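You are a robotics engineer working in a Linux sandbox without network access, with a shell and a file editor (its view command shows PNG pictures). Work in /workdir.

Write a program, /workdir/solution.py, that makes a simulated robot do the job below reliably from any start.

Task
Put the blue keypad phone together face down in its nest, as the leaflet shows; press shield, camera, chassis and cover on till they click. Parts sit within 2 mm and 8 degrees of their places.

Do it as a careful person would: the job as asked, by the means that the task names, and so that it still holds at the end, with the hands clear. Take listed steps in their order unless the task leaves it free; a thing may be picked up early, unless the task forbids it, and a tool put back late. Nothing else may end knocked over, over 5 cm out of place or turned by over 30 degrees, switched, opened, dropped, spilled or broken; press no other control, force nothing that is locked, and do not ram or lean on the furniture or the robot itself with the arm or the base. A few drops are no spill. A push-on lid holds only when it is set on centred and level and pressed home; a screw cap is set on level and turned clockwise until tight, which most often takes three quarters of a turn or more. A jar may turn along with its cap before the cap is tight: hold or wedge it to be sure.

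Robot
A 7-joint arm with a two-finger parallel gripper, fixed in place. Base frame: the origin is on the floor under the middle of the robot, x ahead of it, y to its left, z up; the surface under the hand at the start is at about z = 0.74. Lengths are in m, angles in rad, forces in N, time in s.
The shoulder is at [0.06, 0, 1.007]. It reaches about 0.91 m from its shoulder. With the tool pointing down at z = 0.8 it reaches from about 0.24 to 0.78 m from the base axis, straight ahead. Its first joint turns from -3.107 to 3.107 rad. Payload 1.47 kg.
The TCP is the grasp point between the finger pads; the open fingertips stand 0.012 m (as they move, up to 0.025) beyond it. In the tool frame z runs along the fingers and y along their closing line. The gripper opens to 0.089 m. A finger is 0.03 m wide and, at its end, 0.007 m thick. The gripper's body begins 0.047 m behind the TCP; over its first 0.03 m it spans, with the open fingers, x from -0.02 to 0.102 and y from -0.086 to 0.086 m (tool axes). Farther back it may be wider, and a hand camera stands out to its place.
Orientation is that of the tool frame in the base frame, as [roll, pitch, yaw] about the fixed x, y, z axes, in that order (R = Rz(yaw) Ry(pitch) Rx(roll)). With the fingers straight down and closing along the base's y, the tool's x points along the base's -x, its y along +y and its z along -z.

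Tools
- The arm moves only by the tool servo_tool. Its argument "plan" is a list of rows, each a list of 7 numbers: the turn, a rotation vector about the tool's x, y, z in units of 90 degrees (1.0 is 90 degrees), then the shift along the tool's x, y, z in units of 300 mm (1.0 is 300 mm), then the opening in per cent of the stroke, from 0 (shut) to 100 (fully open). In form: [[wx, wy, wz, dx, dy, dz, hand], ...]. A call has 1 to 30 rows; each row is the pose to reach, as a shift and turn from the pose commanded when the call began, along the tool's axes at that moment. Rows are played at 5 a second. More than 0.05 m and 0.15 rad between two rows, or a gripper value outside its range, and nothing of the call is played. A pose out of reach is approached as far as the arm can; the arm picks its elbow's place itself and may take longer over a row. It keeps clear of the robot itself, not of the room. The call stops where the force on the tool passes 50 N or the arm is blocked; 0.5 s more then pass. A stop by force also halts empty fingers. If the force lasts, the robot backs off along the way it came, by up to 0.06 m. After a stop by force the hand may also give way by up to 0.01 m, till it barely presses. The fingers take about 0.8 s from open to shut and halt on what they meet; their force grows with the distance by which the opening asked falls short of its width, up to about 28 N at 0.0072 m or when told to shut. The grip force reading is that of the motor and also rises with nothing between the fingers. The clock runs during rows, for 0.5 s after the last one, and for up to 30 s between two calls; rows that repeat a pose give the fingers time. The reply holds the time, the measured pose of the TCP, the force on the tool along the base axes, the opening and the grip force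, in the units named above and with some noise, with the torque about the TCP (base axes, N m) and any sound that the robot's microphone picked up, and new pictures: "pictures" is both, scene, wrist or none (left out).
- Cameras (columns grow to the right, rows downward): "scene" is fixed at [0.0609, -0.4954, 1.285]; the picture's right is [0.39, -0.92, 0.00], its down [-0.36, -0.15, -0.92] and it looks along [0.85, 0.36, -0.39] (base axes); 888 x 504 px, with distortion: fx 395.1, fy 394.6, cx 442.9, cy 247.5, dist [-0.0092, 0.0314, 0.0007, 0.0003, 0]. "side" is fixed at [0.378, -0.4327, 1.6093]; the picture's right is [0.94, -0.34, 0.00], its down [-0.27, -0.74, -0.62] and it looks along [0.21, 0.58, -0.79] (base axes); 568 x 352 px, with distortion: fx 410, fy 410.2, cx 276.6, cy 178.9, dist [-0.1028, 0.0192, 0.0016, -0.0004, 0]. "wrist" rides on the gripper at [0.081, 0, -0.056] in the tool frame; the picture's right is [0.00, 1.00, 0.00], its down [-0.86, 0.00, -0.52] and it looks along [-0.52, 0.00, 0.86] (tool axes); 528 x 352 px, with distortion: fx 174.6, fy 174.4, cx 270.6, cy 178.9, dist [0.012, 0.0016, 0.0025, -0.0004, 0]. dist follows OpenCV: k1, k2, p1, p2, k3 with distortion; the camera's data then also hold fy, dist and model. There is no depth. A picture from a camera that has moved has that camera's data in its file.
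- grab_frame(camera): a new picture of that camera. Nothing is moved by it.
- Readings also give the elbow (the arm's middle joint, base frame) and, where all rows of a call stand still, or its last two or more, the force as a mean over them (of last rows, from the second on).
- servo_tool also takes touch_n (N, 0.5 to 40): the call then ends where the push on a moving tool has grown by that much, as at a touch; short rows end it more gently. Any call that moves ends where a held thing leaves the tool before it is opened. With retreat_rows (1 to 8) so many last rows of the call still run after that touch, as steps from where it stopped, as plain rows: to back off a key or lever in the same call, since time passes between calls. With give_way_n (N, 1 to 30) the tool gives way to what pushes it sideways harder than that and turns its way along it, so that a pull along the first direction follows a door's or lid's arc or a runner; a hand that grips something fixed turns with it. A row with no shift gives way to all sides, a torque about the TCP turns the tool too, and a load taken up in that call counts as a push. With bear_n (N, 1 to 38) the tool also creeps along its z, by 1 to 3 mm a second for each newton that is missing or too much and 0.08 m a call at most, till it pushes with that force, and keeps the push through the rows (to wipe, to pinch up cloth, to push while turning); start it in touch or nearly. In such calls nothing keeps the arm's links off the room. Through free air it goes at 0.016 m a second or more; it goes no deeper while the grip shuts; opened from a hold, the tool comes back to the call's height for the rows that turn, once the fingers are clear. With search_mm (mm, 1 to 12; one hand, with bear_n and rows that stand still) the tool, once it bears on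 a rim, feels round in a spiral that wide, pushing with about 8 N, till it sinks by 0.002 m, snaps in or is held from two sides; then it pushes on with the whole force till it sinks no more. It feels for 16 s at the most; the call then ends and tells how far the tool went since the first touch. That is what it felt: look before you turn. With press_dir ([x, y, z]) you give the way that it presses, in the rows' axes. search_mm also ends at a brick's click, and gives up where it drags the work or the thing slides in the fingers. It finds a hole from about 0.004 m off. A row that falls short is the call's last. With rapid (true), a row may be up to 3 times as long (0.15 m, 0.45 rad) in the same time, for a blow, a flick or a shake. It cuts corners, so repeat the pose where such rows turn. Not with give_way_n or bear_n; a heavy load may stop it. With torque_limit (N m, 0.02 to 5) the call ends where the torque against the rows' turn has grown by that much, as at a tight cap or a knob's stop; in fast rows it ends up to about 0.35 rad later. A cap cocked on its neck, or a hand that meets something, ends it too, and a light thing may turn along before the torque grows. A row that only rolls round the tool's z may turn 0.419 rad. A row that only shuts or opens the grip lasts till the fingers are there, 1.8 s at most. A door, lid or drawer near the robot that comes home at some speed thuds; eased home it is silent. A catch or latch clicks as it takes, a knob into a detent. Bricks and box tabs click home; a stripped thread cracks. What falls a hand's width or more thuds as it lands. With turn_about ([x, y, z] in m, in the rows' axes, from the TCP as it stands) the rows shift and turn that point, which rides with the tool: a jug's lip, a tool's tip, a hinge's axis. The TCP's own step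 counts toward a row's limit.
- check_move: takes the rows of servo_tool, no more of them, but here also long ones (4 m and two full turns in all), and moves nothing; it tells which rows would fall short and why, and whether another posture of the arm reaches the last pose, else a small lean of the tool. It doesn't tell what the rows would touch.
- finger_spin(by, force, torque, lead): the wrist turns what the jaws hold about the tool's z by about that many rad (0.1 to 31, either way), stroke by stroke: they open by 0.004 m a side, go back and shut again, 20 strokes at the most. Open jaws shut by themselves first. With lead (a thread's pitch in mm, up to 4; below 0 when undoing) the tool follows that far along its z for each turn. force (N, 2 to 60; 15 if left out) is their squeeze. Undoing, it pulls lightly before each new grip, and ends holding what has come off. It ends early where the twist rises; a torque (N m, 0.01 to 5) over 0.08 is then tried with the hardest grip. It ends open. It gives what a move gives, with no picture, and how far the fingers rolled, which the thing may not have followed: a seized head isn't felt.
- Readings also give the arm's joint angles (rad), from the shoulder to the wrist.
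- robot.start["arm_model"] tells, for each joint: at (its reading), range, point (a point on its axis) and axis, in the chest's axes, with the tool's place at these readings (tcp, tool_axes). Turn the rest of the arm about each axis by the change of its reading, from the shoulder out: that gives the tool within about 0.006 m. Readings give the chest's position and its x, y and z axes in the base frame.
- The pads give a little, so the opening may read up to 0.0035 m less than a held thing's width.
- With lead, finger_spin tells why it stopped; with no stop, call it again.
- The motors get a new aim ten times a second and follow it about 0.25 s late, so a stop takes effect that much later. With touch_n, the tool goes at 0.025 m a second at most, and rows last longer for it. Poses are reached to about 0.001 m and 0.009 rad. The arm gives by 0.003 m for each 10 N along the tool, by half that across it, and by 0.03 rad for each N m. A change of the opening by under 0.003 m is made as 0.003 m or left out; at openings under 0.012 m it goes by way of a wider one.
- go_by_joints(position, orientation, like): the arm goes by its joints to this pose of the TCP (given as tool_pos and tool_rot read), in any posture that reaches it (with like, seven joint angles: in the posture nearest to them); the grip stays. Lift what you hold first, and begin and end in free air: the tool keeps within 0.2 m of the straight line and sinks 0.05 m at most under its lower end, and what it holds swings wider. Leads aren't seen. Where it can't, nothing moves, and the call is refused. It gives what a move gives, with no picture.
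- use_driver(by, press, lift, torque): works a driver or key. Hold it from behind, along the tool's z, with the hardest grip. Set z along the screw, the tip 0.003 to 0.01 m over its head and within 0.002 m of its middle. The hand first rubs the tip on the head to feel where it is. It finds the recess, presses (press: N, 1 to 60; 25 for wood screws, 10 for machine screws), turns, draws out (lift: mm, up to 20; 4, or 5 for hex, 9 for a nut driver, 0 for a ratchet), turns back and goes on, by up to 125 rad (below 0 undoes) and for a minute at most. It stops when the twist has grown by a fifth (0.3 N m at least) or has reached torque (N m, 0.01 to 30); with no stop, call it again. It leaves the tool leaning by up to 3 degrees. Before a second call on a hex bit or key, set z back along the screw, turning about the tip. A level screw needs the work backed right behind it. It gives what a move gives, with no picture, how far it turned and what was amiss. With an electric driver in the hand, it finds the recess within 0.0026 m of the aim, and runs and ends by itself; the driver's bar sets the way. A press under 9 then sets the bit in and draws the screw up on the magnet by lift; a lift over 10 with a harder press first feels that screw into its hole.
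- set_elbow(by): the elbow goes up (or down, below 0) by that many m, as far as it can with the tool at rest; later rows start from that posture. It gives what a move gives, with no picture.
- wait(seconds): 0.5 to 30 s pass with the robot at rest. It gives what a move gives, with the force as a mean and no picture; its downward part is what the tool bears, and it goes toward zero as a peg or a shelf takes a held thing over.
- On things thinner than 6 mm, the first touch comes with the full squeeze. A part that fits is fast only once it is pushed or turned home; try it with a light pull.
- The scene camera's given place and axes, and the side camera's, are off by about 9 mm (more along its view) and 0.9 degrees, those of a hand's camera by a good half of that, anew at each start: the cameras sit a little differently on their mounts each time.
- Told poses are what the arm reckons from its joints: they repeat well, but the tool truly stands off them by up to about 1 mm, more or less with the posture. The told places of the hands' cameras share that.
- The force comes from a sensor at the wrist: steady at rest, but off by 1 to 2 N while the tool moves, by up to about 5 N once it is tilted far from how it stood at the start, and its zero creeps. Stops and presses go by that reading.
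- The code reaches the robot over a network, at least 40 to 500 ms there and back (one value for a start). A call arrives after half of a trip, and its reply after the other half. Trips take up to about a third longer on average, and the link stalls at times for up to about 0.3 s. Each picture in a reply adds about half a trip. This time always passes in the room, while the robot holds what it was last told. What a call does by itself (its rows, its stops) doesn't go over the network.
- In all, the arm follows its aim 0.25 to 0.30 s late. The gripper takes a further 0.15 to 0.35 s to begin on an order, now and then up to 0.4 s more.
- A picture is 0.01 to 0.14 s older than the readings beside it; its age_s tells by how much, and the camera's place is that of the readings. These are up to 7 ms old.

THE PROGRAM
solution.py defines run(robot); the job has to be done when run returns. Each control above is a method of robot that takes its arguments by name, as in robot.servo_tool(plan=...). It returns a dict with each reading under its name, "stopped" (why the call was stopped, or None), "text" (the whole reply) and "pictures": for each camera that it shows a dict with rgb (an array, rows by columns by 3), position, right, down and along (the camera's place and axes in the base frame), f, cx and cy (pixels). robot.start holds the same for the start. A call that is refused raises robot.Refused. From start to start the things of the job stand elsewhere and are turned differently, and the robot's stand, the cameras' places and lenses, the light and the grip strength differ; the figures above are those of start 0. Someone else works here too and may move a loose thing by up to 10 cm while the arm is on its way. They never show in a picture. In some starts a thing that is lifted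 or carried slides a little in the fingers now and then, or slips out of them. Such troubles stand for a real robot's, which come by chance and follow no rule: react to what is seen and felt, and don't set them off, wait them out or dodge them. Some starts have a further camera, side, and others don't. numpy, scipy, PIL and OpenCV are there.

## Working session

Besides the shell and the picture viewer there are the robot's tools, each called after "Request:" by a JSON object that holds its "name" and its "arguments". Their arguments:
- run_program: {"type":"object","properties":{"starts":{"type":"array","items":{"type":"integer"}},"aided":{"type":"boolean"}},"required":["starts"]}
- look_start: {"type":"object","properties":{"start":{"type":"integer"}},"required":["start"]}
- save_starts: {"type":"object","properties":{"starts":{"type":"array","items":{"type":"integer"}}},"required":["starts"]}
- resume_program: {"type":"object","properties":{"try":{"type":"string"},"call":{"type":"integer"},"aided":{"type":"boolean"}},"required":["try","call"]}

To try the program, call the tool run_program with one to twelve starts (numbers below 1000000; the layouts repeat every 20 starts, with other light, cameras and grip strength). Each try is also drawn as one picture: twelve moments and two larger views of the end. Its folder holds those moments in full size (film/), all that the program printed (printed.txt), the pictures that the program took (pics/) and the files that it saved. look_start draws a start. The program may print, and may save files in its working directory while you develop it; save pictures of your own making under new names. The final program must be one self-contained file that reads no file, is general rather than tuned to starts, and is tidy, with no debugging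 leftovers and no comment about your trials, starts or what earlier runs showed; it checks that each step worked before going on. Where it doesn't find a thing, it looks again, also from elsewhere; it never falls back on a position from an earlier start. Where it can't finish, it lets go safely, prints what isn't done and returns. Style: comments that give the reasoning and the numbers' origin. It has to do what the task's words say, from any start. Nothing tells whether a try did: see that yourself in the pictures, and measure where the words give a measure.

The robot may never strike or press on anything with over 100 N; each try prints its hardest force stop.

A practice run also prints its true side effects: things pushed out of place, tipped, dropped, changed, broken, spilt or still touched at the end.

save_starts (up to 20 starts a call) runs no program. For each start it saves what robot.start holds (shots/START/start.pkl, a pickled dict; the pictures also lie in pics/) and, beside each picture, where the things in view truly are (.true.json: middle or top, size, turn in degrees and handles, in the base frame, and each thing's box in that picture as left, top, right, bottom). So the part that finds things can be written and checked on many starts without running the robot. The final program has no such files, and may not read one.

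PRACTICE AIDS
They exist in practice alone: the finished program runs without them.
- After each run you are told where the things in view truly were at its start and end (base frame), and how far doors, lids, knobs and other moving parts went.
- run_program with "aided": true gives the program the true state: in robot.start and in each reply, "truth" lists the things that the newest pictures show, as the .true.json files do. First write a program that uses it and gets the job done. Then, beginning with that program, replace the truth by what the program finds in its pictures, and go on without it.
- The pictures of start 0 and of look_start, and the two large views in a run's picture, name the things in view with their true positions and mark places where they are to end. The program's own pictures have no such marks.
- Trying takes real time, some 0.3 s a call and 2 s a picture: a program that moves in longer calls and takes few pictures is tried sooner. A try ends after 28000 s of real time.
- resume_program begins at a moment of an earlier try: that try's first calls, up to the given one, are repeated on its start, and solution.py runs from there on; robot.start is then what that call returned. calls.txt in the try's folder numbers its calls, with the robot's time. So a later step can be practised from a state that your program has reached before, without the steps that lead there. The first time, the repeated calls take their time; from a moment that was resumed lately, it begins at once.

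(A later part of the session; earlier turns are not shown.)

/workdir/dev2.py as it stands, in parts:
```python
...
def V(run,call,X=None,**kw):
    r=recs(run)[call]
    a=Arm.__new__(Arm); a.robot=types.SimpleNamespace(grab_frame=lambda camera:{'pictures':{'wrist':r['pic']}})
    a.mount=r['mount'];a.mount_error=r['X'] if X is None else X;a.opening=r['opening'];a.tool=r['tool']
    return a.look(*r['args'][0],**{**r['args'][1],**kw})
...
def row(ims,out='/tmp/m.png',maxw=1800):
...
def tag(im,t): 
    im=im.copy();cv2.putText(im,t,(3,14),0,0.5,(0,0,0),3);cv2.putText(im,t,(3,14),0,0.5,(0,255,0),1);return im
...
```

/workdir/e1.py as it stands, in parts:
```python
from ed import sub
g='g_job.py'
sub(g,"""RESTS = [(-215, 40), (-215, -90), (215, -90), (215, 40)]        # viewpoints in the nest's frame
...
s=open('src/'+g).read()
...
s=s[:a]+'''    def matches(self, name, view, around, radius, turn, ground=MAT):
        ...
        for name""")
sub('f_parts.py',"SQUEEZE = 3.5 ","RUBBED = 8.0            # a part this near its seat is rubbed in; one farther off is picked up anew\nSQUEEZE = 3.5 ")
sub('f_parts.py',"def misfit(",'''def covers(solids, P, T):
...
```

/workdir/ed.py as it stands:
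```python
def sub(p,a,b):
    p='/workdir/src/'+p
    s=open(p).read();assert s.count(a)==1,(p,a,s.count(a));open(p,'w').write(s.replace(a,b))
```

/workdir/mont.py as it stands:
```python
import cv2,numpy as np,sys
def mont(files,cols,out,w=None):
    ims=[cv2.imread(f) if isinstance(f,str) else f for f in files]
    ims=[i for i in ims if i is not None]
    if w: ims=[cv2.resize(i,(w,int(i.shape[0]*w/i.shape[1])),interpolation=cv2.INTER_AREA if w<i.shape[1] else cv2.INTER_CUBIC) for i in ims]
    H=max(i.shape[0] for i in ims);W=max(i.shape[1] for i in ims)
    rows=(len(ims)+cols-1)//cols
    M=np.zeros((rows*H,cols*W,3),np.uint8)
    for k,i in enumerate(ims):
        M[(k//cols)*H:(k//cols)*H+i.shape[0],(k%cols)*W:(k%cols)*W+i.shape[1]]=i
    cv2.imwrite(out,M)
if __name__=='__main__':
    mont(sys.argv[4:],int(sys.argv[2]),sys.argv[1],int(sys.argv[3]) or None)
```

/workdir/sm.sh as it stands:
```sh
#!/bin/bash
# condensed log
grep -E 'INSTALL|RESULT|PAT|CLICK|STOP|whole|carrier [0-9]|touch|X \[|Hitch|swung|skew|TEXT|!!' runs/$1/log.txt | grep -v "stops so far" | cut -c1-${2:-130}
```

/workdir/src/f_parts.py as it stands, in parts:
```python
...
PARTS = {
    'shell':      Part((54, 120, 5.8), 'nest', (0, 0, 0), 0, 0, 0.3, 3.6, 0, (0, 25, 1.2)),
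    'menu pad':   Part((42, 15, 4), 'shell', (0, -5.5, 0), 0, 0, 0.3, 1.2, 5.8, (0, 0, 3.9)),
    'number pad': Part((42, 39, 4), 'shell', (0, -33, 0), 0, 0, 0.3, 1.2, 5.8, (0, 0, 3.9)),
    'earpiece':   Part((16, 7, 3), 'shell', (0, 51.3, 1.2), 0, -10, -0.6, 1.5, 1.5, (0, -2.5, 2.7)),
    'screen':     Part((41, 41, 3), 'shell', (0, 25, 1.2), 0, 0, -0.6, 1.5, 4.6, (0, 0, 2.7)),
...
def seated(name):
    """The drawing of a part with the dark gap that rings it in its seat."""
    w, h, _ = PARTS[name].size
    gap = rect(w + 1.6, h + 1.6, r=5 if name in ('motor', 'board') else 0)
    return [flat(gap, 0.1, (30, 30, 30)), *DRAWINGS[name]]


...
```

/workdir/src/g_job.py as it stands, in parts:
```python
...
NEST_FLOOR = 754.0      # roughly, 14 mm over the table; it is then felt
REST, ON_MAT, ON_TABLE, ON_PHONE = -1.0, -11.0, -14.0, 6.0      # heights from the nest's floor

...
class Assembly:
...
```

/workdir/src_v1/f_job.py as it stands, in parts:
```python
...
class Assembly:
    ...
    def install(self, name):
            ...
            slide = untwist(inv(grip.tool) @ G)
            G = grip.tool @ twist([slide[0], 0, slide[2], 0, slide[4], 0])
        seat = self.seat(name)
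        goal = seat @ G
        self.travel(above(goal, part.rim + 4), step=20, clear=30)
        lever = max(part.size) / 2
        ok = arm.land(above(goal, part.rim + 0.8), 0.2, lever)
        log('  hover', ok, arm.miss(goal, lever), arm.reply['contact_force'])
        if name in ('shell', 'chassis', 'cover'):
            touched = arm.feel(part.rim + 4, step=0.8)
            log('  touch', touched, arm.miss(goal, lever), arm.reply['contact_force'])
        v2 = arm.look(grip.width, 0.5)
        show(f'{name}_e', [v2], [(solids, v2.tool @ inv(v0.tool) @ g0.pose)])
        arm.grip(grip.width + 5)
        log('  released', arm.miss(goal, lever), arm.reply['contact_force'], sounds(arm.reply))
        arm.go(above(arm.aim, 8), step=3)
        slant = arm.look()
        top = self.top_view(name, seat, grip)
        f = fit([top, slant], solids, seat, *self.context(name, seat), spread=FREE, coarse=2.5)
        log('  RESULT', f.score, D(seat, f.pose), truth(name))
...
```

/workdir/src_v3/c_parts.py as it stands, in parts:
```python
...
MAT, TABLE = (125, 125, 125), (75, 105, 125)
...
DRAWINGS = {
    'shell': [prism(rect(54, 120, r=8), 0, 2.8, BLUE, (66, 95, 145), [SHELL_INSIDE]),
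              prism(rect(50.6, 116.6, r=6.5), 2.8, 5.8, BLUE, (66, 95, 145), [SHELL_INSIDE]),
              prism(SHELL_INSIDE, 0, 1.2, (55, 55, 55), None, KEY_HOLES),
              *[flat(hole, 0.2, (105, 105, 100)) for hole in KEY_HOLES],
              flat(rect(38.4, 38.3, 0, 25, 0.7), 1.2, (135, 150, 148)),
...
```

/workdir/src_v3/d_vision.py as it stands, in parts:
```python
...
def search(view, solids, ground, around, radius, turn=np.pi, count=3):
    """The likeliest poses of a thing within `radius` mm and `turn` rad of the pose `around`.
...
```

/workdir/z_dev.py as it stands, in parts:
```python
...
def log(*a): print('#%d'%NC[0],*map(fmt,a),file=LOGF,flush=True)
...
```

```bash
cd /workdir && sed -n '/INSTALL camera/,/INSTALL shield/p;/INSTALL motor/,/INSTALL torch/p' runs/018_start39/log.txt | cut -c1-200 | grep -v press;  sed -n '/INSTALL chassis/,$p' runs/018_start39/log.txt | cut -c1-200 | grep -v press | head -70
```

```text
#240 #### INSTALL camera t=474 cpu=54 ['joint angles: [0.979, 0.927, -0.096, 1.164, 0.082, 1.056, 1.667]'] [ 0.  0.  0. -0.  0. -0.]
#240 grip camera 0.25 0 0.00
#242   whole 0.65 1.00 [-0.27  0.04  0.21] in nest [-0.54 -0.16  0.25]
#242   carrier 0.69 1.00 [ 0.03 -0.14  0.07]
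#242 grip camera 0.25 0 0.00
#244 == camera 0.86 [553.56 369.67 753.32 -45.37°] TRUE [552, 370] yaw -45.0 tilt 0 z [753, 758]
#244 grip camera 0.25 0 0.00
#246   located 0.91 0.88 [-0.05 -0.01 -0.18  0.    0.    0.11] TRUE [552, 370] yaw -45.0 tilt 0 z [753, 758]
#249   gripped 8.80 19.50 [-0.8  0.2  0. ] [-0.28 -0.32 -0.4  -0.18]
#250   in grip TRUE [553, 370] yaw -45.0 tilt 0 z [753, 758] [553.36 369.88 753.32 -45.63°]
#253   carried 0.85 0.78 [-0.    0.37 -0.    0.   -0.   -0.  ] 8.80 15.50 TRUE [464, 531] yaw -45.0 tilt 0 z [785, 789] [464.47 531.48 785.08 -45.14°]
#254 STOP stopped in row 5: the held thing left the tool; the commanded pose is now the measured one
#254   !! Hitch stopped in row 5: the held thing left the tool; the commanded pose is now the measured one TRUE [471, 538] yaw -45.0 tilt 0 z [759, 764]
#256 grip camera 0.25 0 0.00
#256 grip camera 0.25 0 0.00
#258 == camera 0.20 [504.42 579.55 753.32 -62.36°] TRUE [471, 538] yaw -45.0 tilt 0 z [759, 764]
#260   stray camera 0.68 [ -0.27 -24.75   6.  ] [472.02 538.67 760.32 -40.86°] TRUE [471, 538] yaw -45.0 tilt 0 z [759, 764]
#260   stray camera 0.51 [-6.63 26.9   6.  ] [504.07 579.67 760.32 -39.22°] TRUE [471, 538] yaw -45.0 tilt 0 z [759, 764]
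#260   stray camera 0.49 [176.14 -86.27 -11.  ] [553.18 370.39 743.32 -76.94°] TRUE [471, 538] yaw -45.0 tilt 0 z [759, 764]
#260 grip camera 0.25 0 0.00
#262 == camera 0.52 [471.76 538.21 760.32 -47.97°] TRUE [471, 538] yaw -45.0 tilt 0 z [759, 764]
#262 grip camera 0.25 0 0.00
#264 == camera 0.44 [503.90 576.70 760.32 -39.34°] TRUE [471, 538] yaw -45.0 tilt 0 z [759, 764]
#264 grip camera 0.25 0 0.00
#266 == camera 0 [553.18 370.39 743.32 -76.94°] TRUE [471, 538] yaw -45.0 tilt 0 z [759, 764]
#278   spot torch 0.90 [229.6  -86.59] [590.74 332.34 753.32 -45.20°] TRUE [590, 332] yaw -45.0 tilt 0 z [753, 758] next 0.46
#278   spot speaker 0.82 [ 201.66 -159.73] [519.25 300.41 753.32 -45.83°] TRUE [519, 300] yaw -45.0 tilt 0 z [753, 757] next 0.38
#278   spot chassis 0.78 [-236.59 -141.35] [222.51 623.44 753.32 -60.64°] TRUE [222, 623] yaw -61.0 tilt 0 z [753, 761] next 0.26
#278   spot battery 0.77 [-123.99  -34.49] [377.69 619.31 753.32 -60.58°] TRUE [377, 619] yaw -61.0 tilt 0 z [753, 758] next 0.48
#278   spot cover 0.70 [-249.03    0.14] [313.82 732.25 753.32 29.36°] TRUE [313, 732] yaw 29.0 tilt 0 z [753, 759] next 0.33
#278   spot shield 0.67 [273.49  -9.52] [676.28 355.77 753.32 -45.31°] TRUE [676, 356] yaw -45.0 tilt 0 z [753, 756] next 0.53
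#278   spot SIM 0.65 [ 273.7  -159.39] [570.40 249.69 753.32 -44.75°] TRUE [570, 250] yaw -45.0 tilt 0 z [753, 754] next 0
#278   spot motor 0.63 [281.34 -86.3 ] [627.51 295.94 753.32 -45.03°] TRUE [627, 296] yaw -45.0 tilt 0 z [753, 757] next 0.48
#278   spot camera 0.53 [277.38 -75.92] [632.05 306.08 753.32 -24.68°] TRUE [471, 538] yaw -45.0 tilt 0 z [759, 764] next 0.53
#282 grip camera 0.25 0 0.00
#284 == camera 0 [632.05 306.08 753.32 -24.68°] TRUE [471, 538] yaw -45.0 tilt 0 z [759, 764]
#284   stray camera 0.67 [  0.18 -25.86   6.  ] [471.56 537.57 760.32 -42.69°] TRUE [471, 538] yaw -45.0 tilt 0 z [759, 764]
#284   stray camera 0.59 [-8.01 26.61  6.  ] [502.89 580.44 760.32 34.58°] TRUE [471, 538] yaw -45.0 tilt 0 z [759, 764]
#284   stray camera 0.55 [-164.23  169.18   -1.  ] [493.34 791.73 753.32 23.79°] TRUE [471, 538] yaw -45.0 tilt 0 z [759, 764]
#284   stray camera 0.54 [228.44 -77.01  -1.  ] [596.69 339.93 753.32 -40.05°] TRUE [471, 538] yaw -45.0 tilt 0 z [759, 764]
#284   stray camera 0.53 [277.44 -75.96  -1.  ] [632.07 306.01 753.32 -27.84°] TRUE [471, 538] yaw -45.0 tilt 0 z [759, 764]
#284   stray camera 0.49 [-187.42 -104.13   -1.  ] [283.60 614.97 753.32 -51.44°] TRUE [471, 538] yaw -45.0 tilt 0 z [759, 764]
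#284   stray camera 0.47 [ 136.19 -155.02  -11.  ] [476.31 350.06 743.32 -44.28°] TRUE [471, 538] yaw -45.0 tilt 0 z [759, 764]
#284   stray camera 0.46 [-192.03 -120.16   -1.  ] [269.00 606.90 753.32 -52.62°] TRUE [471, 538] yaw -45.0 tilt 0 z [759, 764]
#284   stray camera 0.45 [ 140.92 -146.06   -1.  ] [485.99 353.05 753.32 -42.03°] TRUE [471, 538] yaw -45.0 tilt 0 z [759, 764]
#284   stray camera 0.44 [ 272.87 -143.77   -1.  ] [580.87 261.32 753.32 -39.44°] TRUE [471, 538] yaw -45.0 tilt 0 z [759, 764]
#284   stray camera 0.44 [175.84 -82.61 -11.  ] [555.56 373.19 743.32 -41.94°] TRUE [471, 538] yaw -45.0 tilt 0 z [759, 764]
#284   stray camera 0.44 [-299.69  -84.97  -11.  ] [217.80 707.93 743.32 23.29°] TRUE [471, 538] yaw -45.0 tilt 0 z [759, 764]
#284   stray camera 0.43 [189.92 -19.98 -11.  ] [609.81 407.49 743.32 -45.58°] TRUE [471, 538] yaw -45.0 tilt 0 z [759, 764]
#284   stray camera 0.42 [-294.42  -74.72   -1.  ] [228.78 711.45 753.32 23.25°] TRUE [471, 538] yaw -45.0 tilt 0 z [759, 764]
#284 grip camera 0.25 0 0.00
#286 == camera 0.54 [471.64 538.17 760.32 -47.05°] TRUE [471, 538] yaw -45.0 tilt 0 z [759, 764]
#286 grip camera 0.25 0 0.00
#288   located 0.75 0.80 [-0.01  0.   -0.72 -0.    0.    3.43] TRUE [471, 538] yaw -45.0 tilt 0 z [759, 764]
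#291   gripped 9.10 19.30 [-0.7 -0.2  0. ] [-0.46 -0.19  1.03  0.09]
#292   in grip TRUE [471, 538] yaw -46.0 tilt 1 z [759, 764] [471.46 538.36 760.32 -47.02°]
#295   carried 0.94 0.81 [-0.01  0.37  0.    0.   -0.   -0.  ] 9.10 19.80 TRUE [464, 531] yaw -44.0 tilt 0 z [783, 788] [464.33 531.86 784.28 -45.07°]
#299   hover True [-0.05 -0.    2.34  0.  ] [-0.8  0.1 -0.2]
#300   before release TRUE [522, 589] yaw -44.0 tilt 0 z [761, 766] [522.69 589.42 761.99 -45.06°]
#305   whole 0.66 0.87 [ 0.37  0.2  -0.5 ] in nest [-0.17  0.04 -0.25]
#305   carrier 0.72 0.87 [-0.02 -0.18  0.1 ]
#305   RESULT 0.49 [-0.5  -1.02  1.35] 1.13 TRUE [522, 589] yaw -44.0 tilt 0 z [761, 765]
#310   PAT 1.32 0.00 [-1.  -0.1  2. ]
#312    TEXT ['heard: snap']
#312   CLICK True
#313 #### INSTALL shield t=647 cpu=111 ['joint angles: [0.874, 1.183, 0.089, 0.747, -0.117, 1.04, 0.157]'] [ 0. -0. -0. -0. -0. -0.]
#351 #### INSTALL motor t=717 cpu=116 ['joint angles: [0.983, 1.127, -0.161, 0.846, 0.154, 1.086, 1.649]'] [-0.  0.  0. -0.  0.  0.]
#351 grip motor 0 -7 0.00
#353   whole 0.41 0.36 [-1.   -0.96  0.44] in nest [-1.02 -1.21 -0.02]
#353   carrier 0.49 0.35 [-0.01 -0.05  0.01]
#353 grip motor 0 -7 0.00
#355 == motor 0.76 [627.62 295.31 753.32 -45.20°] TRUE [627, 296] yaw -45.0 tilt 0 z [753, 757]
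#355 grip motor 0 -7 0.00
#357   located 0.53 0.41 [-0.01  0.07 -1.    0.    0.    0.  ] TRUE [627, 296] yaw -45.0 tilt 0 z [753, 757]
#360   gripped 9.50 18.80 [-0.7 -0.7  0.2] [-0.16 -0.35 -0.13 -0.15]
#361   in grip TRUE [627, 295] yaw -45.0 tilt 0 z [753, 757] [627.52 295.21 753.32 -45.45°]
#364   carried 0.81 0.80 [ 0.17 -0.06 -0.    0.   -0.    0.  ] 9.50 19.00 TRUE [444, 659] yaw -45.0 tilt 12 z [786, 792] [444.83 660.03 787.39 -45.43°]
#365 STOP stopped in row 9: the held thing left the tool; the commanded pose is now the measured one
#365   !! Hitch stopped in row 9: the held thing left the tool; the commanded pose is now the measured one TRUE [511, 599] yaw -47.0 tilt 0 z [759, 763]
#369 == motor 0.31 [512.22 599.23 753.32 -45.44°] TRUE [511, 599] yaw -47.0 tilt 0 z [759, 763]
#371   stray motor 0.79 [-14.64  46.24   6.  ] [512.09 599.01 760.32 -45.44°] TRUE [511, 599] yaw -47.0 tilt 0 z [759, 763]
#371   stray motor 0.50 [-2.1  71.94  6.  ] [539.14 608.30 760.32 -45.44°] TRUE [511, 599] yaw -47.0 tilt 0 z [759, 763]
#373 == motor 0.73 [512.11 598.99 760.32 -45.44°] TRUE [511, 599] yaw -47.0 tilt 0 z [759, 763]
#375   whole 0.41 0.34 [ 0.1  -0.01  0.12] in nest [-0.91 -1.22  0.1 ]
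#375   carrier 0.50 0.33 [-0.   -0.02  0.02]
#375   RESULT 0.89 [ 0.38 -0.46 -0.13] 0.47 TRUE [511, 599] yaw -47.0 tilt 0 z [759, 763]
#380   PAT -0.44 0.00 [-0.5 -0.1  1.7]
#381 #### INSTALL torch t=777 cpu=122 ['joint angles: [0.998, 1.192, -0.141, 0.719, 0.12, 1.086, 1.702]'] [-0.  0.  0. -0.  0.  0.]
#478 #### INSTALL chassis t=962 cpu=130 ['joint angles: [0.997, 0.831, -0.106, 1.328, 0.089, 0.983, 1.663]'] [-0.  0.  0. -0.  0.  0.]
#478 grip chassis 0 0 0.00
#480   whole 0.70 1.00 [-0.06 -0.02 -0.43] in nest [-0.18 -1.02 -0.01]
#480   carrier 0.60 1.00 [ 0.27  0.23 -0.11]
#480 grip chassis 0 0 0.00
#482 == chassis 0.79 [222.51 623.34 753.32 -60.69°] TRUE [222, 623] yaw -61.0 tilt 0 z [753, 761]
#482 grip chassis 0 0 0.00
#484   located 0.78 0.80 [-0.01 -0.04 -0.42 -0.   -0.   -0.01] TRUE [222, 623] yaw -61.0 tilt 0 z [753, 761]
#489   gripped 53.90 18.20 [-0.5 -1.1  0.7] [-0.18 -0.36  1.16 -0.18]
#490   in grip TRUE [222, 623] yaw -61.0 tilt 0 z [753, 761] [222.48 623.39 753.32 -60.99°]
#492 STOP stopped in row 12: the held thing left the tool; the commanded pose is now the measured one
#492   !! Hitch stopped in row 12: the held thing left the tool; the commanded pose is now the measured one TRUE [385, 560] yaw -49.0 tilt 0 z [746, 754]
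#494 grip chassis 0 0 0.00
#494 grip chassis 0 0 0.00
#496 == chassis 0 [420.40 541.82 753.32 -47.49°] TRUE [385, 560] yaw -49.0 tilt 0 z [746, 754]
#498   stray chassis 0.74 [-77.42 -70.76 -14.  ] [384.94 560.73 740.32 -48.72°] TRUE [385, 560] yaw -49.0 tilt 0 z [746, 754]
#498   stray chassis 0.64 [-74.11 -18.33 -11.  ] [424.38 595.44 743.32 132.04°] TRUE [385, 560] yaw -49.0 tilt 0 z [746, 754]
#498 grip chassis 0 0 0.00
#500 == chassis 0.56 [385.37 559.49 740.32 -48.86°] TRUE [385, 560] yaw -49.0 tilt 0 z [746, 754]
#500 grip chassis 0 0 0.00
#502   located 0.80 0.80 [-0.06  0.49  5.26 -0.   -0.   -0.08] TRUE [385, 560] yaw -49.0 tilt 0 z [746, 754]
#507   gripped 52.50 16.60 [-0.4 -3.9  8. ] [0.85 1.3  4.5  0.07]
#508   !! MOVED battery [377. 619. 756.   0.] -> [384. 610. 764.  76.]
#508   !! MOVED cover [313. 732. 756.   0.] -> [312. 734. 756.   0.]
#508   in grip TRUE [385, 561] yaw -49.0 tilt 3 z [746, 757] [385.26 560.35 745.58 -48.95°]
#509 STOP stopped in row 6: the held thing left the tool; the commanded pose is now the measured one
#509   !! Hitch stopped in row 6: the held thing left the tool; the commanded pose is now the measured one TRUE [382, 561] yaw -49.0 tilt 0 z [746, 754]
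#511 grip chassis 0 0 0.00
#513   !! MOVED battery [384. 610. 764.  76.] -> [383. 609. 763.  90.]
#513   whole 0.69 1.00 [-0.1   0.34 -0.04] in nest [-0.29 -0.68 -0.05]
#513   carrier 0.57 1.00 [ 0.19  0.35 -0.2 ]
#513 grip chassis 0 0 0.00
#515 == chassis 0.37 [382.94 562.02 753.32 -48.79°] TRUE [382, 561] yaw -49.0 tilt 8 z [740, 759]
#517   stray chassis 0.68 [-79.31 -71.38 -14.  ] [383.17 561.63 740.32 -49.41°] TRUE [382, 561] yaw -49.0 tilt 8 z [740, 759]
#517   stray chassis 0.60 [-75.9  -19.23 -11.  ] [422.47 596.08 743.32 131.75°] TRUE [382, 561] yaw -49.0 tilt 8 z [740, 759]
#517 grip chassis 0 0 0.00
#519 == chassis 0.56 [382.58 560.64 740.32 -49.38°] TRUE [382, 561] yaw -49.0 tilt 8 z [740, 759]
#519 grip chassis 0 0 0.00
#521   located 0.61 0.59 [-0.51  0.5   5.12  0.    0.    0.17] TRUE [382, 561] yaw -49.0 tilt 8 z [740, 759]
#523   !! ground 7.43
#523   !! Hitch the fingers do not get round the chassis TRUE [383, 556] yaw -47.0 tilt 0 z [746, 754]
#525 grip chassis 0 0 0.00
#527   !! MOVED battery [383. 609. 763.  90.] -> [394. 602. 756. 159.]
#527   !! MOVED cover [312. 734. 756.   0.] -> [309. 737. 756.   0.]
#527   whole 0.69 1.00 [ 0.08 -0.39  0.  ] in nest [-0.21 -1.08 -0.05]
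#527   carrier 0.59 1.00 [ 0.26  0.28 -0.16]
#527 grip chassis 0 0 0.00
#529 == chassis 0.56 [383.39 556.16 745.45 -47.23°] TRUE [383, 556] yaw -47.0 tilt 0 z [746, 754]
#529 grip chassis 0 0 0.00
#531   located 0.61 0.61 [-0.14  0.01  0.17 -0.   -0.   -0.04] TRUE [383, 556] yaw -47.0 tilt 0 z [746, 754]
#534   gripped 53.90 18.30 [ 0.8 -1.3  3.2] [ 0.79  0.39  1.33 -0.13]
#535   !! MOVED battery [394. 602. 756. 159.] -> [395. 604. 757. 157.]
#535   in grip TRUE [384, 556] yaw -47.0 tilt 0 z [746, 755] [383.37 556.18 745.45 -47.41°]
#538   !! MOVED battery [395. 604. 757. 157.] -> [397. 600. 749. 180.]
#538   carried 0.75 0.73 [ 0.22  0.01  0.   -0.    0.    0.1 ] 53.90 18.20 TRUE [459, 526] yaw -45.0 tilt 0 z [784, 792] [459.32 526.25 783.00 -45.44°]
#542   hover True [-0.07  0.11  5.08 -0.14] [-0.3 -0.7  0.7]
#543   before release TRUE [489, 556] yaw -45.0 tilt 0 z [764, 772] [489.28 555.70 763.09 -45.43°]
#544   touch [ 0.23  0.01 -0.12 -0.14] [-0.3 -0.5  1.3]
#549   RESULT 0.64 [0.54 0.77 0.21] 0.87 TRUE [489, 556] yaw -45.0 tilt 0 z [758, 767]
#555   PAT 1.27 -0.09 [-0.3 -0.5  2.9]
#559    TEXT ['heard: snap']
#559   CLICK True
#560 #### INSTALL battery t=1127 cpu=165 ['joint angles: [0.948, 1.077, -0.075, 0.908, 0.072, 1.152, 1.669]'] [-0.  0.  0.  0.  0. -0.]
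#560 grip battery 0 0 0.00
#562   whole 0.68 0.47 [-0.    0.25 -0.03] in nest [-0.21 -0.83 -0.08]
#562   carrier 0.63 0.47 [0.01 0.02 0.01]
#562 grip battery 0 0 0.00
#564 == battery 0 [377.69 619.31 753.32 -60.58°] TRUE [397, 600] yaw 122.0 tilt 180 z [746, 751]
#566   stray battery 0.54 [-92.75 -24.63 -14.  ] [406.74 604.18 740.32 -57.86°] TRUE [397, 600] yaw 122.0 tilt 180 z [746, 751]
#566   stray battery 0.51 [-97.28 -45.72 -14.  ] [388.63 592.48 740.32 121.96°] TRUE [397, 600] yaw 122.0 tilt 180 z [746, 751]
```

```bash
cd /workdir && cat > sl.py <<'E'
import re,sys
for run in sys.argv[1:]:
    print(run);name=None;o=[]
    for l in open(f'runs/{run}/log.txt'):
        m=re.search(r'INSTALL (.*) t=',l)
        if m:
            if o: print('  %-10s'%name,' '.join(o))
            name=m.group(1);o=[]
        m=re.search(r'(in grip|carried|before release).*TRUE \[(-?\d+), (-?\d+)\] yaw (\S+) tilt (\S+) z \[(\d+), (\d+)\] \[(\S+) (\S+) (\S+) (\S+)°',l)
        if m:
            x,y,yaw,tilt,z0,z1,X,Y,Z,W=map(float,m.groups()[1:]);o.append('%s(%.0f,%.0f,%.0f t%d)'%(m.group(1)[0],x-X,y-Y,z0-Z,tilt))
        m=re.search(r'gripped (\S+) (\S+)',l)
        if m:o.append('F%s'%m.group(2))
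        m=re.search(r'carried .*\] (\S+) (\S+) TRUE',l)
        if m:o.append('F%s'%m.group(2))
        if 'STOP' in l: o.append('<<'+l.split()[0]+l.split('STOP stopped')[1][:30]+'>>')
    print('  %-10s'%name,' '.join(o))
E
python sl.py 018_start24 018_start39 018_start36 | cut -c1-210; sed -n '/INSTALL cover/,$p' runs/018_start24/log.txt | cut -c1-180 | grep -v press
```

```text
018_start24
  shell      F17.90 i(0,1,1 t0) c(0,1,0 t0) F18.00 b(1,1,1 t0)
  menu pad   F7.10 i(0,0,1 t0) c(1,1,1 t0) F6.90 b(-0,1,1 t1)
  number pad F8.60 i(1,1,1 t0) c(1,1,1 t0) F8.60 b(-0,1,0 t0)
  earpiece   F17.70 i(0,0,1 t0) c(0,0,1 t0) F17.70 b(1,1,1 t0)
  screen     F18.40 i(1,1,1 t0) c(1,1,1 t0) F18.50 b(0,1,0 t0)
  board      F18.50 i(0,0,1 t0) c(1,1,-0 t0) F18.30 b(1,1,0 t0)
  camera     F19.20 i(1,0,1 t0) c(1,0,1 t0) F19.80 b(0,0,1 t0)
  shield     F18.70 i(0,1,1 t0) c(0,1,1 t0) F18.50 b(0,1,1 t0)
  motor      F19.20 i(0,0,1 t0) c(-1,1,1 t6) F19.10 b(-1,1,1 t1)
  torch      F21.90 i(1,0,1 t0) c(0,0,1 t0) F21.60 b(0,0,1 t0)
  SIM        F18.90 i(1,1,1 t0) c(0,1,0 t0) F17.80 b(0,1,0 t1)
  speaker    F18.30 i(1,1,1 t0) c(1,1,0 t0) F18.50 b(0,1,0 t0)
  chassis    F18.20 i(-0,0,1 t0) c(-0,1,1 t0) F18.00 b(-0,1,0 t0)
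  battery    F17.80 i(0,-0,1 t0) c(-0,0,0 t0) F18.80 b(-0,0,1 t0)
  cover      <<#550 in row 7: the held thing left>> F18.40 i(-0,1,-0 t1) c(1,1,0 t1) F18.20 b(1,1,-0 t1)
018_start39
  shell      F18.60 i(0,-0,-0 t0) c(-0,1,-1 t0) F18.50 b(0,-0,-1 t1)
  menu pad   F9.00 i(-0,-0,-0 t0) c(-1,0,0 t0) F9.60 b(-0,-0,-0 t0)
  number pad F9.60 i(-1,-0,-0 t1) c(-0,-0,-0 t1) F9.40 b(-0,-1,-1 t2)
  earpiece   F17.90 i(-1,-0,-0 t0) c(-1,-1,-0 t0) F17.70 b(-1,-1,-0 t0)
  screen     F18.60 i(-1,-1,-0 t0) c(-0,-0,-0 t0) F18.30 b(-1,-0,-0 t1)
  board      F18.30 i(-1,-0,-0 t0) c(-0,-0,-0 t0) F18.20 b(-1,0,-0 t0)
  camera     F19.50 i(-0,0,-0 t0) c(-0,-0,-0 t0) F15.50 <<#254 in row 5: the held thing left>> F19.30 i(-0,-0,-1 t1) c(-0,-1,-1 t0) F19.80 b(-1,-0,-1 t0)
  shield     F18.40 i(-0,-1,-0 t0) c(-0,-0,-0 t0) F18.50 b(-0,0,-1 t0)
  motor      F18.80 i(-1,-0,-0 t0) c(-1,-1,-1 t12) F19.00 <<#365 in row 9: the held thing left>>
  torch      F20.90 i(-1,-0,-0 t0) c(-0,-0,-1 t7) F21.30 b(-1,-0,-1 t7)
  SIM        F18.40 i(-0,-0,-0 t0) c(-1,0,-0 t0) F18.80 b(-0,-0,-0 t0)
  speaker    F18.40 i(-1,-0,-0 t0) c(-1,-0,0 t0) F18.40 b(-1,-0,-0 t0)
  chassis    F18.20 i(-0,-0,-0 t0) <<#492 in row 12: the held thing lef>> F16.60 i(-0,1,0 t3) <<#509 in row 6: the held thing left>> F18.30 i(1,-0,1 t0) c(-0,-0,1 t0) F18.20 b(-0,0,1 t0)
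  battery    
018_start36
  shell      F18.40 i(1,-1,-0 t0) c(1,-0,-1 t0) F18.40 b(1,-0,-1 t0)
  menu pad   F13.30 i(0,-1,-0 t1) c(-0,-0,-1 t1) F12.70 b(0,-0,-1 t1)
  number pad F13.80 i(0,-1,-0 t0) c(0,-1,-0 t1) F12.90 b(0,-1,-1 t1)
  earpiece   F17.50 i(-0,-1,-0 t0) c(0,-1,-1 t0) F17.40 b(0,-1,-1 t0)
  screen     F18.50 i(-0,-1,-0 t0) c(1,-0,-1 t0) F18.50 b(0,-1,-1 t0)
  board      F18.30 i(1,-1,-0 t0) c(0,-1,-0 t0) F18.00 b(1,-0,0 t0)
  camera     F18.40 i(-0,-1,-0 t0) <<#236 in row 5: the held thing left>> F17.00 Fit F0.10 Fit F0.30 Fit F0.10 Fit
#540 #### INSTALL cover t=942 cpu=84 ['joint angles: [1.056, 0.806, -0.079, 1.356, 0.07, 0.983, 1.759]'] [-0.  0.  0. -0. -0. -0.]
#542   whole 0.68 1.00 [-0.08 -0.21 -0.08] in nest [-0.17 -0.88  0.08]
#542   carrier 0.67 1.00 [-0.   -0.01 -0.  ]
#544 == cover 0.74 [269.20 744.82 752.35 47.56°] TRUE [269, 746] yaw 48.0 tilt 0 z [753, 759]
#544 grip cover 0.45 0 -0.20
#546   located 0.66 0.70 [ 0.11  0.19 -0.73  0.    0.    0.  ] TRUE [269, 746] yaw 48.0 tilt 0 z [753, 759]
#549   skew grip -63.25 55.70 16.80 [0.3 1.7 3. ]
#550 STOP stopped in row 7: the held thing left the tool; the commanded pose is now the measured one
#550   !! Hitch stopped in row 7: the held thing left the tool; the commanded pose is now the measured one TRUE [267, 745] yaw 29.0 tilt 7 z [747, 766]
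#554   whole 0.61 1.00 [0.14 0.22 0.13] in nest [-0.02 -0.66  0.21]
#554   carrier 0.61 1.00 [-0.02 -0.07 -0.06]
#556 == cover 0.78 [266.38 744.21 752.35 29.60°] TRUE [266, 745] yaw 30.0 tilt 1 z [752, 759]
#556 grip cover 0.35 0 0.00
#558   located 0.71 0.70 [ 0.    0.21 -0.7  -0.    0.    0.04] TRUE [266, 745] yaw 30.0 tilt 1 z [752, 759]
#561   gripped 54.10 18.40 [-0.3  1.3 -0.1] [ 0.03  0.18 -0.08  0.18]
#562   in grip TRUE [266, 745] yaw 30.0 tilt 1 z [752, 760] [266.26 744.15 752.35 29.81°]
#565   carried 0.78 0.75 [-0.19  0.3  -0.    0.    0.   -0.02] 54.10 18.20 TRUE [404, 543] yaw -45.0 tilt 1 z [791, 798] [403.02 541.72 790.61 -45.18°]
#567   hover True [0.05 0.05 5.09 0.25] [-0.1  0.8 -1. ]
#568   before release TRUE [419, 556] yaw -45.0 tilt 1 z [767, 775] [418.31 555.28 767.35 -45.16°]
#569   touch [ 0.05 -0.05  1.69  0.25] [ 0.1  0.6 -0.4]
#574   !! MOVED motor* [-14.14  45.25   7.     0.  ] -> [-15.56  48.08   7.     0.  ]
#574   RESULT 0.56 [-0.33  0.03 -0.26] 0.60 TRUE [419, 556] yaw -45.0 tilt 0 z [765, 770]
#580   PAT 1.62 0.11 [0.  0.8 1.8]
#583    TEXT ['heard: snap']
#583   CLICK True
#586 END menupad*[1,-5,2,0]numberpad*[0,-33,2,0]earpiece*[0,52,3,0]screen*[0,25,3,0]board*[0,0,6,0]camera*[0,47,8,0]shield*[0,27,7,0]motor*[-16,48,7,0]torch*[16,47,8,0]SIM*[1,-9,6,
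```

```bash
cd /workdir && sed -n '/INSTALL earpiece/,/INSTALL screen/p;/INSTALL cover/,$p' runs/018_start23/log.txt | cut -c1-170; ./sm.sh 018_start27 | grep -E '!!|STOP'; ./sm.sh 018_start20 | grep -E '!!|STOP'
```

```text
#149 #### INSTALL earpiece t=345 cpu=45 ['joint angles: [0.728, 0.609, -0.614, 1.866, 0.469, 0.812, 1.449]'] [ 0.  0. -0.  0. -0. -0.]
#149 grip earpiece 0 -10 0.00
#151   whole 0.84 1.00 [ 0.04 -0.14 -0.28] in nest [0.18 0.39 0.05]
#151   carrier 0.83 1.00 [ 0.01 -0.1   0.01]
#151 grip earpiece 0 -10 0.00
#153 == earpiece 0.83 [637.76 -32.31 753.71 -76.92°] TRUE [637, -33] yaw -77.0 tilt 0 z [753, 756]
#153 grip earpiece 0 -10 0.00
#155   located 0.90 0.90 [-0.02 -0.   -0.19  0.    0.   -0.09] TRUE [637, -33] yaw -77.0 tilt 0 z [753, 756]
#158   gripped 15.90 18.40 [ 0.5 -0.1  0.6] [ 0.38  0.26 -0.25  0.28]
#159   in grip TRUE [637, -33] yaw -77.0 tilt 0 z [753, 756] [637.62 -31.72 753.71 -76.54°]
#162   carried 0.87 0.49 [ 0.    6.02 -0.    0.    0.    0.  ] 15.90 17.50 TRUE [594, 97] yaw -90.0 tilt 0 z [782, 785] [593.87 98.38 782.35 -89.61°]
#162   !! slide
#168   hover True [ 0.23 -0.14  3.58 -0.01] [ 0.9 -0.1  0.3]
#169   before release TRUE [685, 96] yaw -90.0 tilt 0 z [759, 761] [691.00 97.44 759.32 -89.88°]
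#174   whole 0.82 1.00 [ 0.19 -0.13 -0.07] in nest [ 0.37  0.26 -0.01]
#174   carrier 0.80 1.00 [ 0.03 -0.11  0.07]
#174   RESULT 0.82 [ 0.17 -6.73 -0.45] 6.80 TRUE [684, 96] yaw -90.0 tilt 20 z [755, 760]
#179   PAT 0.33 -0.10 [0.6 0.1 0.6]
#179   !! rub [7.73 0.23 0.  ] 0.45
#183   whole 0.84 1.00 [-0.28  0.02  0.13] in nest [0.09 0.28 0.11]
#183   carrier 0.81 1.00 [ 0.01 -0.02  0.02]
#183   RESULT 0.86 [-0.01 -8.03 -0.22] 8.06 TRUE [682, 97] yaw -90.0 tilt 0 z [755, 758]
#183   !! Hitch the earpiece lies beside its seat TRUE [682, 97] yaw -90.0 tilt 0 z [755, 758]
#185 grip earpiece 0 -10 0.00
#185 grip earpiece 0 -10 0.00
#187 == earpiece 0.84 [682.72 97.84 755.91 -90.07°] TRUE [682, 97] yaw -90.0 tilt 0 z [755, 758]
#187 grip earpiece 0 -10 0.00
#189   located 0.93 0.93 [ 0.02  0.    0.48 -0.    0.    0.06] TRUE [682, 97] yaw -90.0 tilt 0 z [755, 758]
#191   !! ground 2.15
#193   gripped 12.30 0.00 [1.5 0.2 2.3] [ 0.23  0.34  3.05 -0.09]
#193   !! Hitch the earpiece is not gripped as it should be TRUE [683, 98] yaw -90.0 tilt 0 z [755, 758]
#195 grip earpiece 0 -10 0.00
#195 grip earpiece 0 -10 0.00
#197 == earpiece 0.87 [681.65 99.39 755.91 -89.85°] TRUE [681, 98] yaw -90.0 tilt 0 z [755, 758]
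#197 grip earpiece 0 -10 0.00
#199   located 0.93 0.92 [0.01 0.02 0.72 0.   0.   0.05] TRUE [681, 98] yaw -90.0 tilt 0 z [755, 758]
#201   !! ground 2.25
#202   gripped 12.30 0.00 [ 0.8 -0.2  2.4] [ 0.55 -0.12  3.05  0.12]
#202   !! Hitch the earpiece is not gripped as it should be TRUE [681, 99] yaw -90.0 tilt 3 z [755, 759]
#204 grip earpiece 0 -10 0.00
#204 grip earpiece 0 -10 0.00
#206 == earpiece 0.86 [680.38 101.11 755.91 -89.78°] TRUE [680, 100] yaw -90.0 tilt 0 z [755, 758]
#206 grip earpiece 0 -10 0.00
#208   located 0.94 0.95 [ 0.03  0.   -0.44  0.    0.    0.04] TRUE [680, 100] yaw -90.0 tilt 0 z [755, 758]
#210   !! ground 1.85
#214   gripped 15.90 17.70 [0.5 0.2 0.6] [0.37 0.04 1.65 0.01]
#215   in grip TRUE [681, 100] yaw -90.0 tilt 0 z [756, 759] [680.38 101.46 755.91 -89.81°]
#218   carried 0.79 0.34 [-0.   3.8 -0.   0.  -0.  -0. ] 15.90 17.40 TRUE [594, 97] yaw -90.0 tilt 0 z [780, 783] [594.18 98.86 780.11 -89.81°]
#218   !! slide
#223   hover True [-0.13  0.21  2.97  0.05] [ 0.3 -0.2  0.1]
#224   before release TRUE [687, 97] yaw -89.0 tilt 1 z [759, 762] [690.50 98.30 758.96 -89.32°]
#229   whole 0.83 1.00 [-0.39  0.16 -0.21] in nest [-0.3   0.44 -0.1 ]
#229   carrier 0.80 1.00 [ 0.01 -0.02  0.01]
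#229   RESULT 0.93 [-0.19 -1.56  0.01] 1.56 TRUE [688, 97] yaw -90.0 tilt 22 z [755, 760]
#234   PAT 1.06 -0.10 [ 0.7 -0.3  2.2]
#234   !! rub [ 2.55 -0.31  0.  ] -0.01
#238   whole 0.83 1.00 [-0.14 -0.07  0.02] in nest [-0.45  0.37 -0.08]
#238   carrier 0.80 1.00 [ 0.02 -0.06  0.06]
#238   RESULT 0.93 [-0.06  0.21 -0.03] 0.21 TRUE [691, 97] yaw -90.0 tilt 0 z [755, 758]
#243   PAT -0.37 -0.10 [0.8 0.2 2.6]
#244 #### INSTALL screen t=548 cpu=53 ['joint angles: [0.524, 0.833, -0.503, 1.442, 0.44, 0.979, 1.482]'] [ 0. -0. -0. -0.  0.  0.]
#582 #### INSTALL cover t=1273 cpu=89 ['joint angles: [0.6, 0.627, -0.499, 1.758, 0.377, 0.85, 1.494]'] [-0.  0. -0.  0.  0. -0.]
#582 grip cover 0.35 0 0.00
#584   whole 0.78 1.00 [0.18 0.05 0.13] in nest [ 0.03 -0.27 -0.02]
#584   carrier 0.78 1.00 [-0.05 -0.04 -0.01]
#584 grip cover 0.35 0 0.00
#586 == cover 0.76 [715.56 359.06 753.71 0.13°] TRUE [716, 358] yaw 0.0 tilt 0 z [753, 759]
#586 grip cover 0.35 0 0.00
#588   located 0.68 0.68 [ 0.18 -0.14 -0.8   0.   -0.   -0.1 ] TRUE [716, 358] yaw 0.0 tilt 0 z [753, 759]
#592   gripped 54.00 18.00 [1.4 0.1 0. ] [-0.22 -0.47  0.12 -0.03]
#593   in grip TRUE [715, 358] yaw 0.0 tilt 0 z [753, 759] [714.87 359.06 753.71 0.10°]
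#596   carried 0.77 0.76 [ 0.11 -0.1  -0.    0.   -0.   -0.  ] 54.00 18.10 TRUE [616, 96] yaw -90.0 tilt 0 z [791, 797] [616.60 97.39 791.78 -89.72°]
#599   hover True [0.08 0.13 5.59 0.07] [1.8 0.3 0. ]
#600   before release TRUE [639, 96] yaw -90.0 tilt 0 z [769, 775] [639.37 97.40 769.31 -89.75°]
#601   touch [0.08 0.03 1.49 0.07] [2.1 0.4 0.6]
#606   RESULT 0.48 [-0.83  0.04 -0.96] 1.83 TRUE [639, 96] yaw -90.0 tilt 0 z [765, 770]
#612   PAT 1.05 -0.20 [1.3 0.2 1.9]
#612   !! rub [-0.08 -1.82  0.  ] 0.96
#616   RESULT 0.49 [-1.12  0.19 -1.61] 2.82 TRUE [639, 96] yaw -90.0 tilt 0 z [765, 770]
#621   PAT 1.02 -0.20 [1.6 0.4 2.1]
#621   !! rub [-0.36 -2.11  0.  ] 1.61
#625   RESULT 0.50 [-1.12 -0.07 -1.57] 2.78 TRUE [639, 96] yaw -90.0 tilt 0 z [765, 770]
#630   PAT 0.92 -0.20 [1.9 0.3 2.2]
#630   !! rub [ 0.14 -2.12  0.  ] 1.57
#634   RESULT 0.47 [-1.09 -0.29 -1.92] 3.12 TRUE [639, 96] yaw -90.0 tilt 0 z [765, 770]
#639   PAT 0.97 -0.20 [1.6 0.1 2. ]
#639   !! rub [ 0.55 -2.06  0.  ] 1.92
#641   !! Hitch the cover does not go home TRUE [639, 96] yaw -90.0 tilt 0 z [765, 770]
#643 grip cover 0 0 0.00
#643 grip cover 0 0 0.00
#645 == cover 0.49 [639.39 98.22 763.71 -91.18°] TRUE [639, 96] yaw -90.0 tilt 0 z [765, 770]
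#647   stray cover 0.43 [-0.72  1.03  6.  ] [640.27 98.46 760.71 -91.65°] TRUE [639, 96] yaw -90.0 tilt 0 z [765, 770]
#647 grip cover 0 0 0.00
#649 == cover 0.41 [639.50 98.11 760.71 -91.21°] TRUE [639, 96] yaw -90.0 tilt 0 z [765, 770]
#665 grip cover 0 0 0.00
#667 == cover 0.52 [639.22 97.92 763.71 -90.91°] TRUE [639, 96] yaw -90.0 tilt 0 z [765, 770]
#667   stray cover 0.41 [-1.15 -0.89  6.  ] [638.34 98.89 760.71 -92.03°] TRUE [639, 96] yaw -90.0 tilt 0 z [765, 770]
#667 grip cover 0 0 0.00
#669 == cover 0.43 [639.36 98.25 760.71 -91.11°] TRUE [639, 96] yaw -90.0 tilt 0 z [765, 770]
#685 grip cover 0 0 0.00
#687 == cover 0.54 [639.46 97.25 763.71 -90.59°] TRUE [639, 96] yaw -90.0 tilt 0 z [765, 770]
#689   RESULT 0.53 [ 0.41  0.14 -0.45] 0.89 TRUE [639, 96] yaw -90.0 tilt 0 z [765, 770]
#694   PAT 0.95 -0.20 [ 1.6 -0.6  2.3]
#695   press 8 -0.30 [ 0.8 -1.1  8.3]
#696    TEXT ['heard: snap']
#696   press 13 -1.50 [-1.4 -0.3 12.2]
#696   CLICK True
#699 END menupad*[0,-5,2,0]numberpad*[0,-33,2,0]earpiece*[0,51,3,0]screen*[-1,25,3,0]board*[1,0,6,0]camera*[1,46,8,0]shield*[0,26,7,0]motor*[-16,46,7,0]torch*[14,46,8,0]S
#523 STOP stopped in row 5: the held thing left the tool; the commanded pose is now the measured one
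#548   !! MOVED camera* [ 0. 46.  8.  0.] -> [ 0. 48.  8.  0.]
#548   !! MOVED shield* [ 0. 26.  7.  0.] -> [ 0. 28.  7.  0.]
#548   !! MOVED motor* [-15.  46.   7.   0.] -> [-15.  48.   7.   0.]
#548   !! MOVED torch* [16. 46.  8.  0.] -> [15. 48.  8.  0.]
#548   !! MOVED SIM* [  0. -10.   6.   0.] -> [ 0. -8.  6.  0.]
#548   !! MOVED speaker* [  0. -47.   8.   0.] -> [  0. -45.   8.   0.]
#553   !! rub [-0.95 -1.64  0.  ] 0.92
```

```bash
cd /workdir && cat > t18.py <<'E'
from dev2 import *
fs=['018_start23/ov_159_earpiece_c0','018_start23/ov_162_earpiece_d0','018_start23/ov_169_earpiece_e0','018_start23/ov_218_earpiece_d0','018_start23/ov_606_cover_f0','018_start23/ov_634_cover_f0']
ims=[tag(cv2.imread('runs/'+f+'.jpg'),f[12:]) for f in fs]
ims=[cv2.resize(i,None,fx=.7,fy=.7) if i.shape[0]>600 else i for i in ims]
ims+=[np.clip(V(r,c).rgb*1.3,0,255).astype(np.uint8)[:,:,::-1] for r,c in (('018_start36',248),('018_start39',498),('018_start39',566))]
row(ims,maxw=1700)
E
python t18.py
```

```text
(no output)
```

View /tmp/m.png

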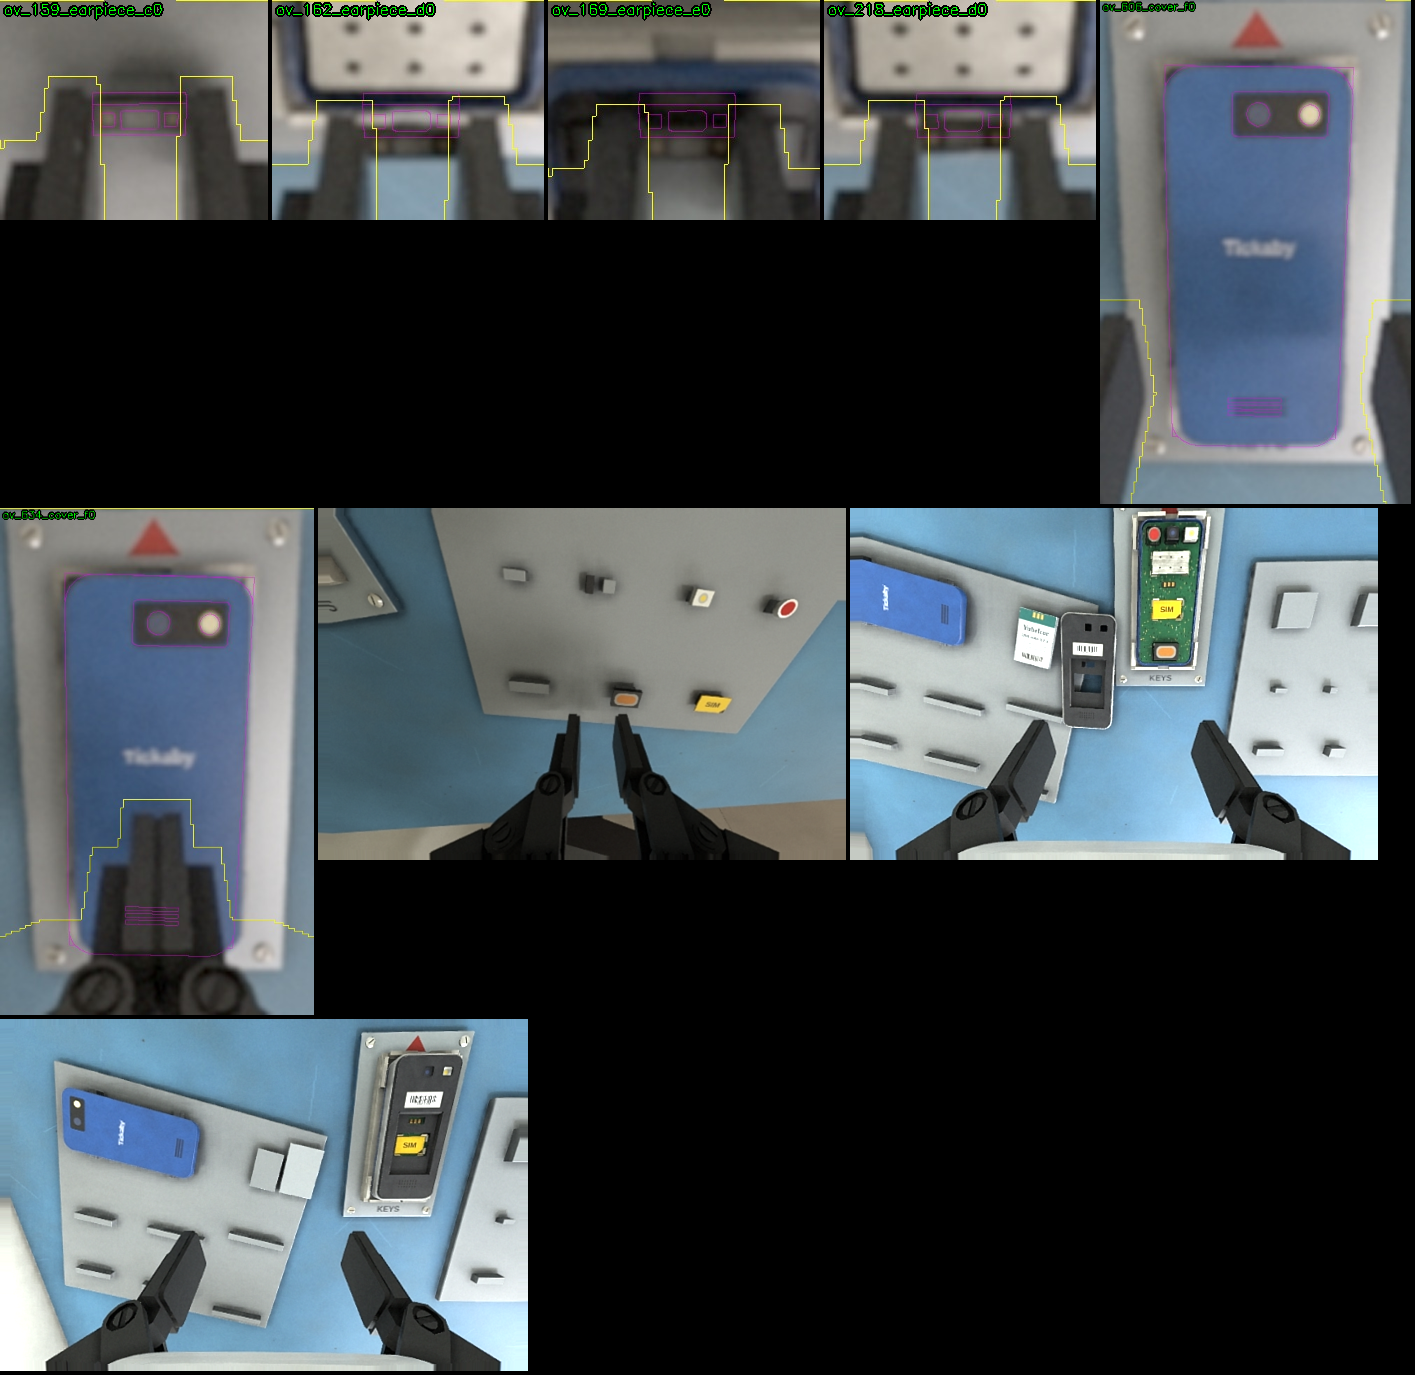

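```bash
cd /workdir
cat > x_deep.py <<'E'
for _n in PARTS: PARTS[_n]=PARTS[_n]._replace(tips=-4.5)
Assembly.check_load_=Assembly.check_load
def _cl(self,name,view):
    l=self.load;self.check_load_(name,view);self.load=l
Assembly.check_load=_cl
E
python - <<'E'
from ed import sub
sub('g_job.py',"REST, ON_MAT, ON_TABLE, ON_PHONE = -1.0, -11.0, -14.0, 6.0 ","REST, ON_MAT, ON_TABLE, ON_PHONE = -1.0, -8.0, -14.0, 6.0  ")
sub('f_parts.py',"""    w, h, _ = PARTS[name].size
    gap = rect""","""    if name in ('shell', 'chassis', 'cover'):
        return DRAWINGS[name]
    w, h, _ = PARTS[name].size
    gap = rect""")
E
python build.py z_dev.py x_deep.py
```

```text
built ['/workdir/src/a_head.py', '/workdir/src/b_shapes.py', '/workdir/src/c_parts.py', '/workdir/src/d_vision.py', '/workdir/src/e_arm.py', '/workdir/src/f_parts.py', '/workdir/src/g_job.py', '/workdir/z_dev.py', '/workdir/x_deep.py']
```

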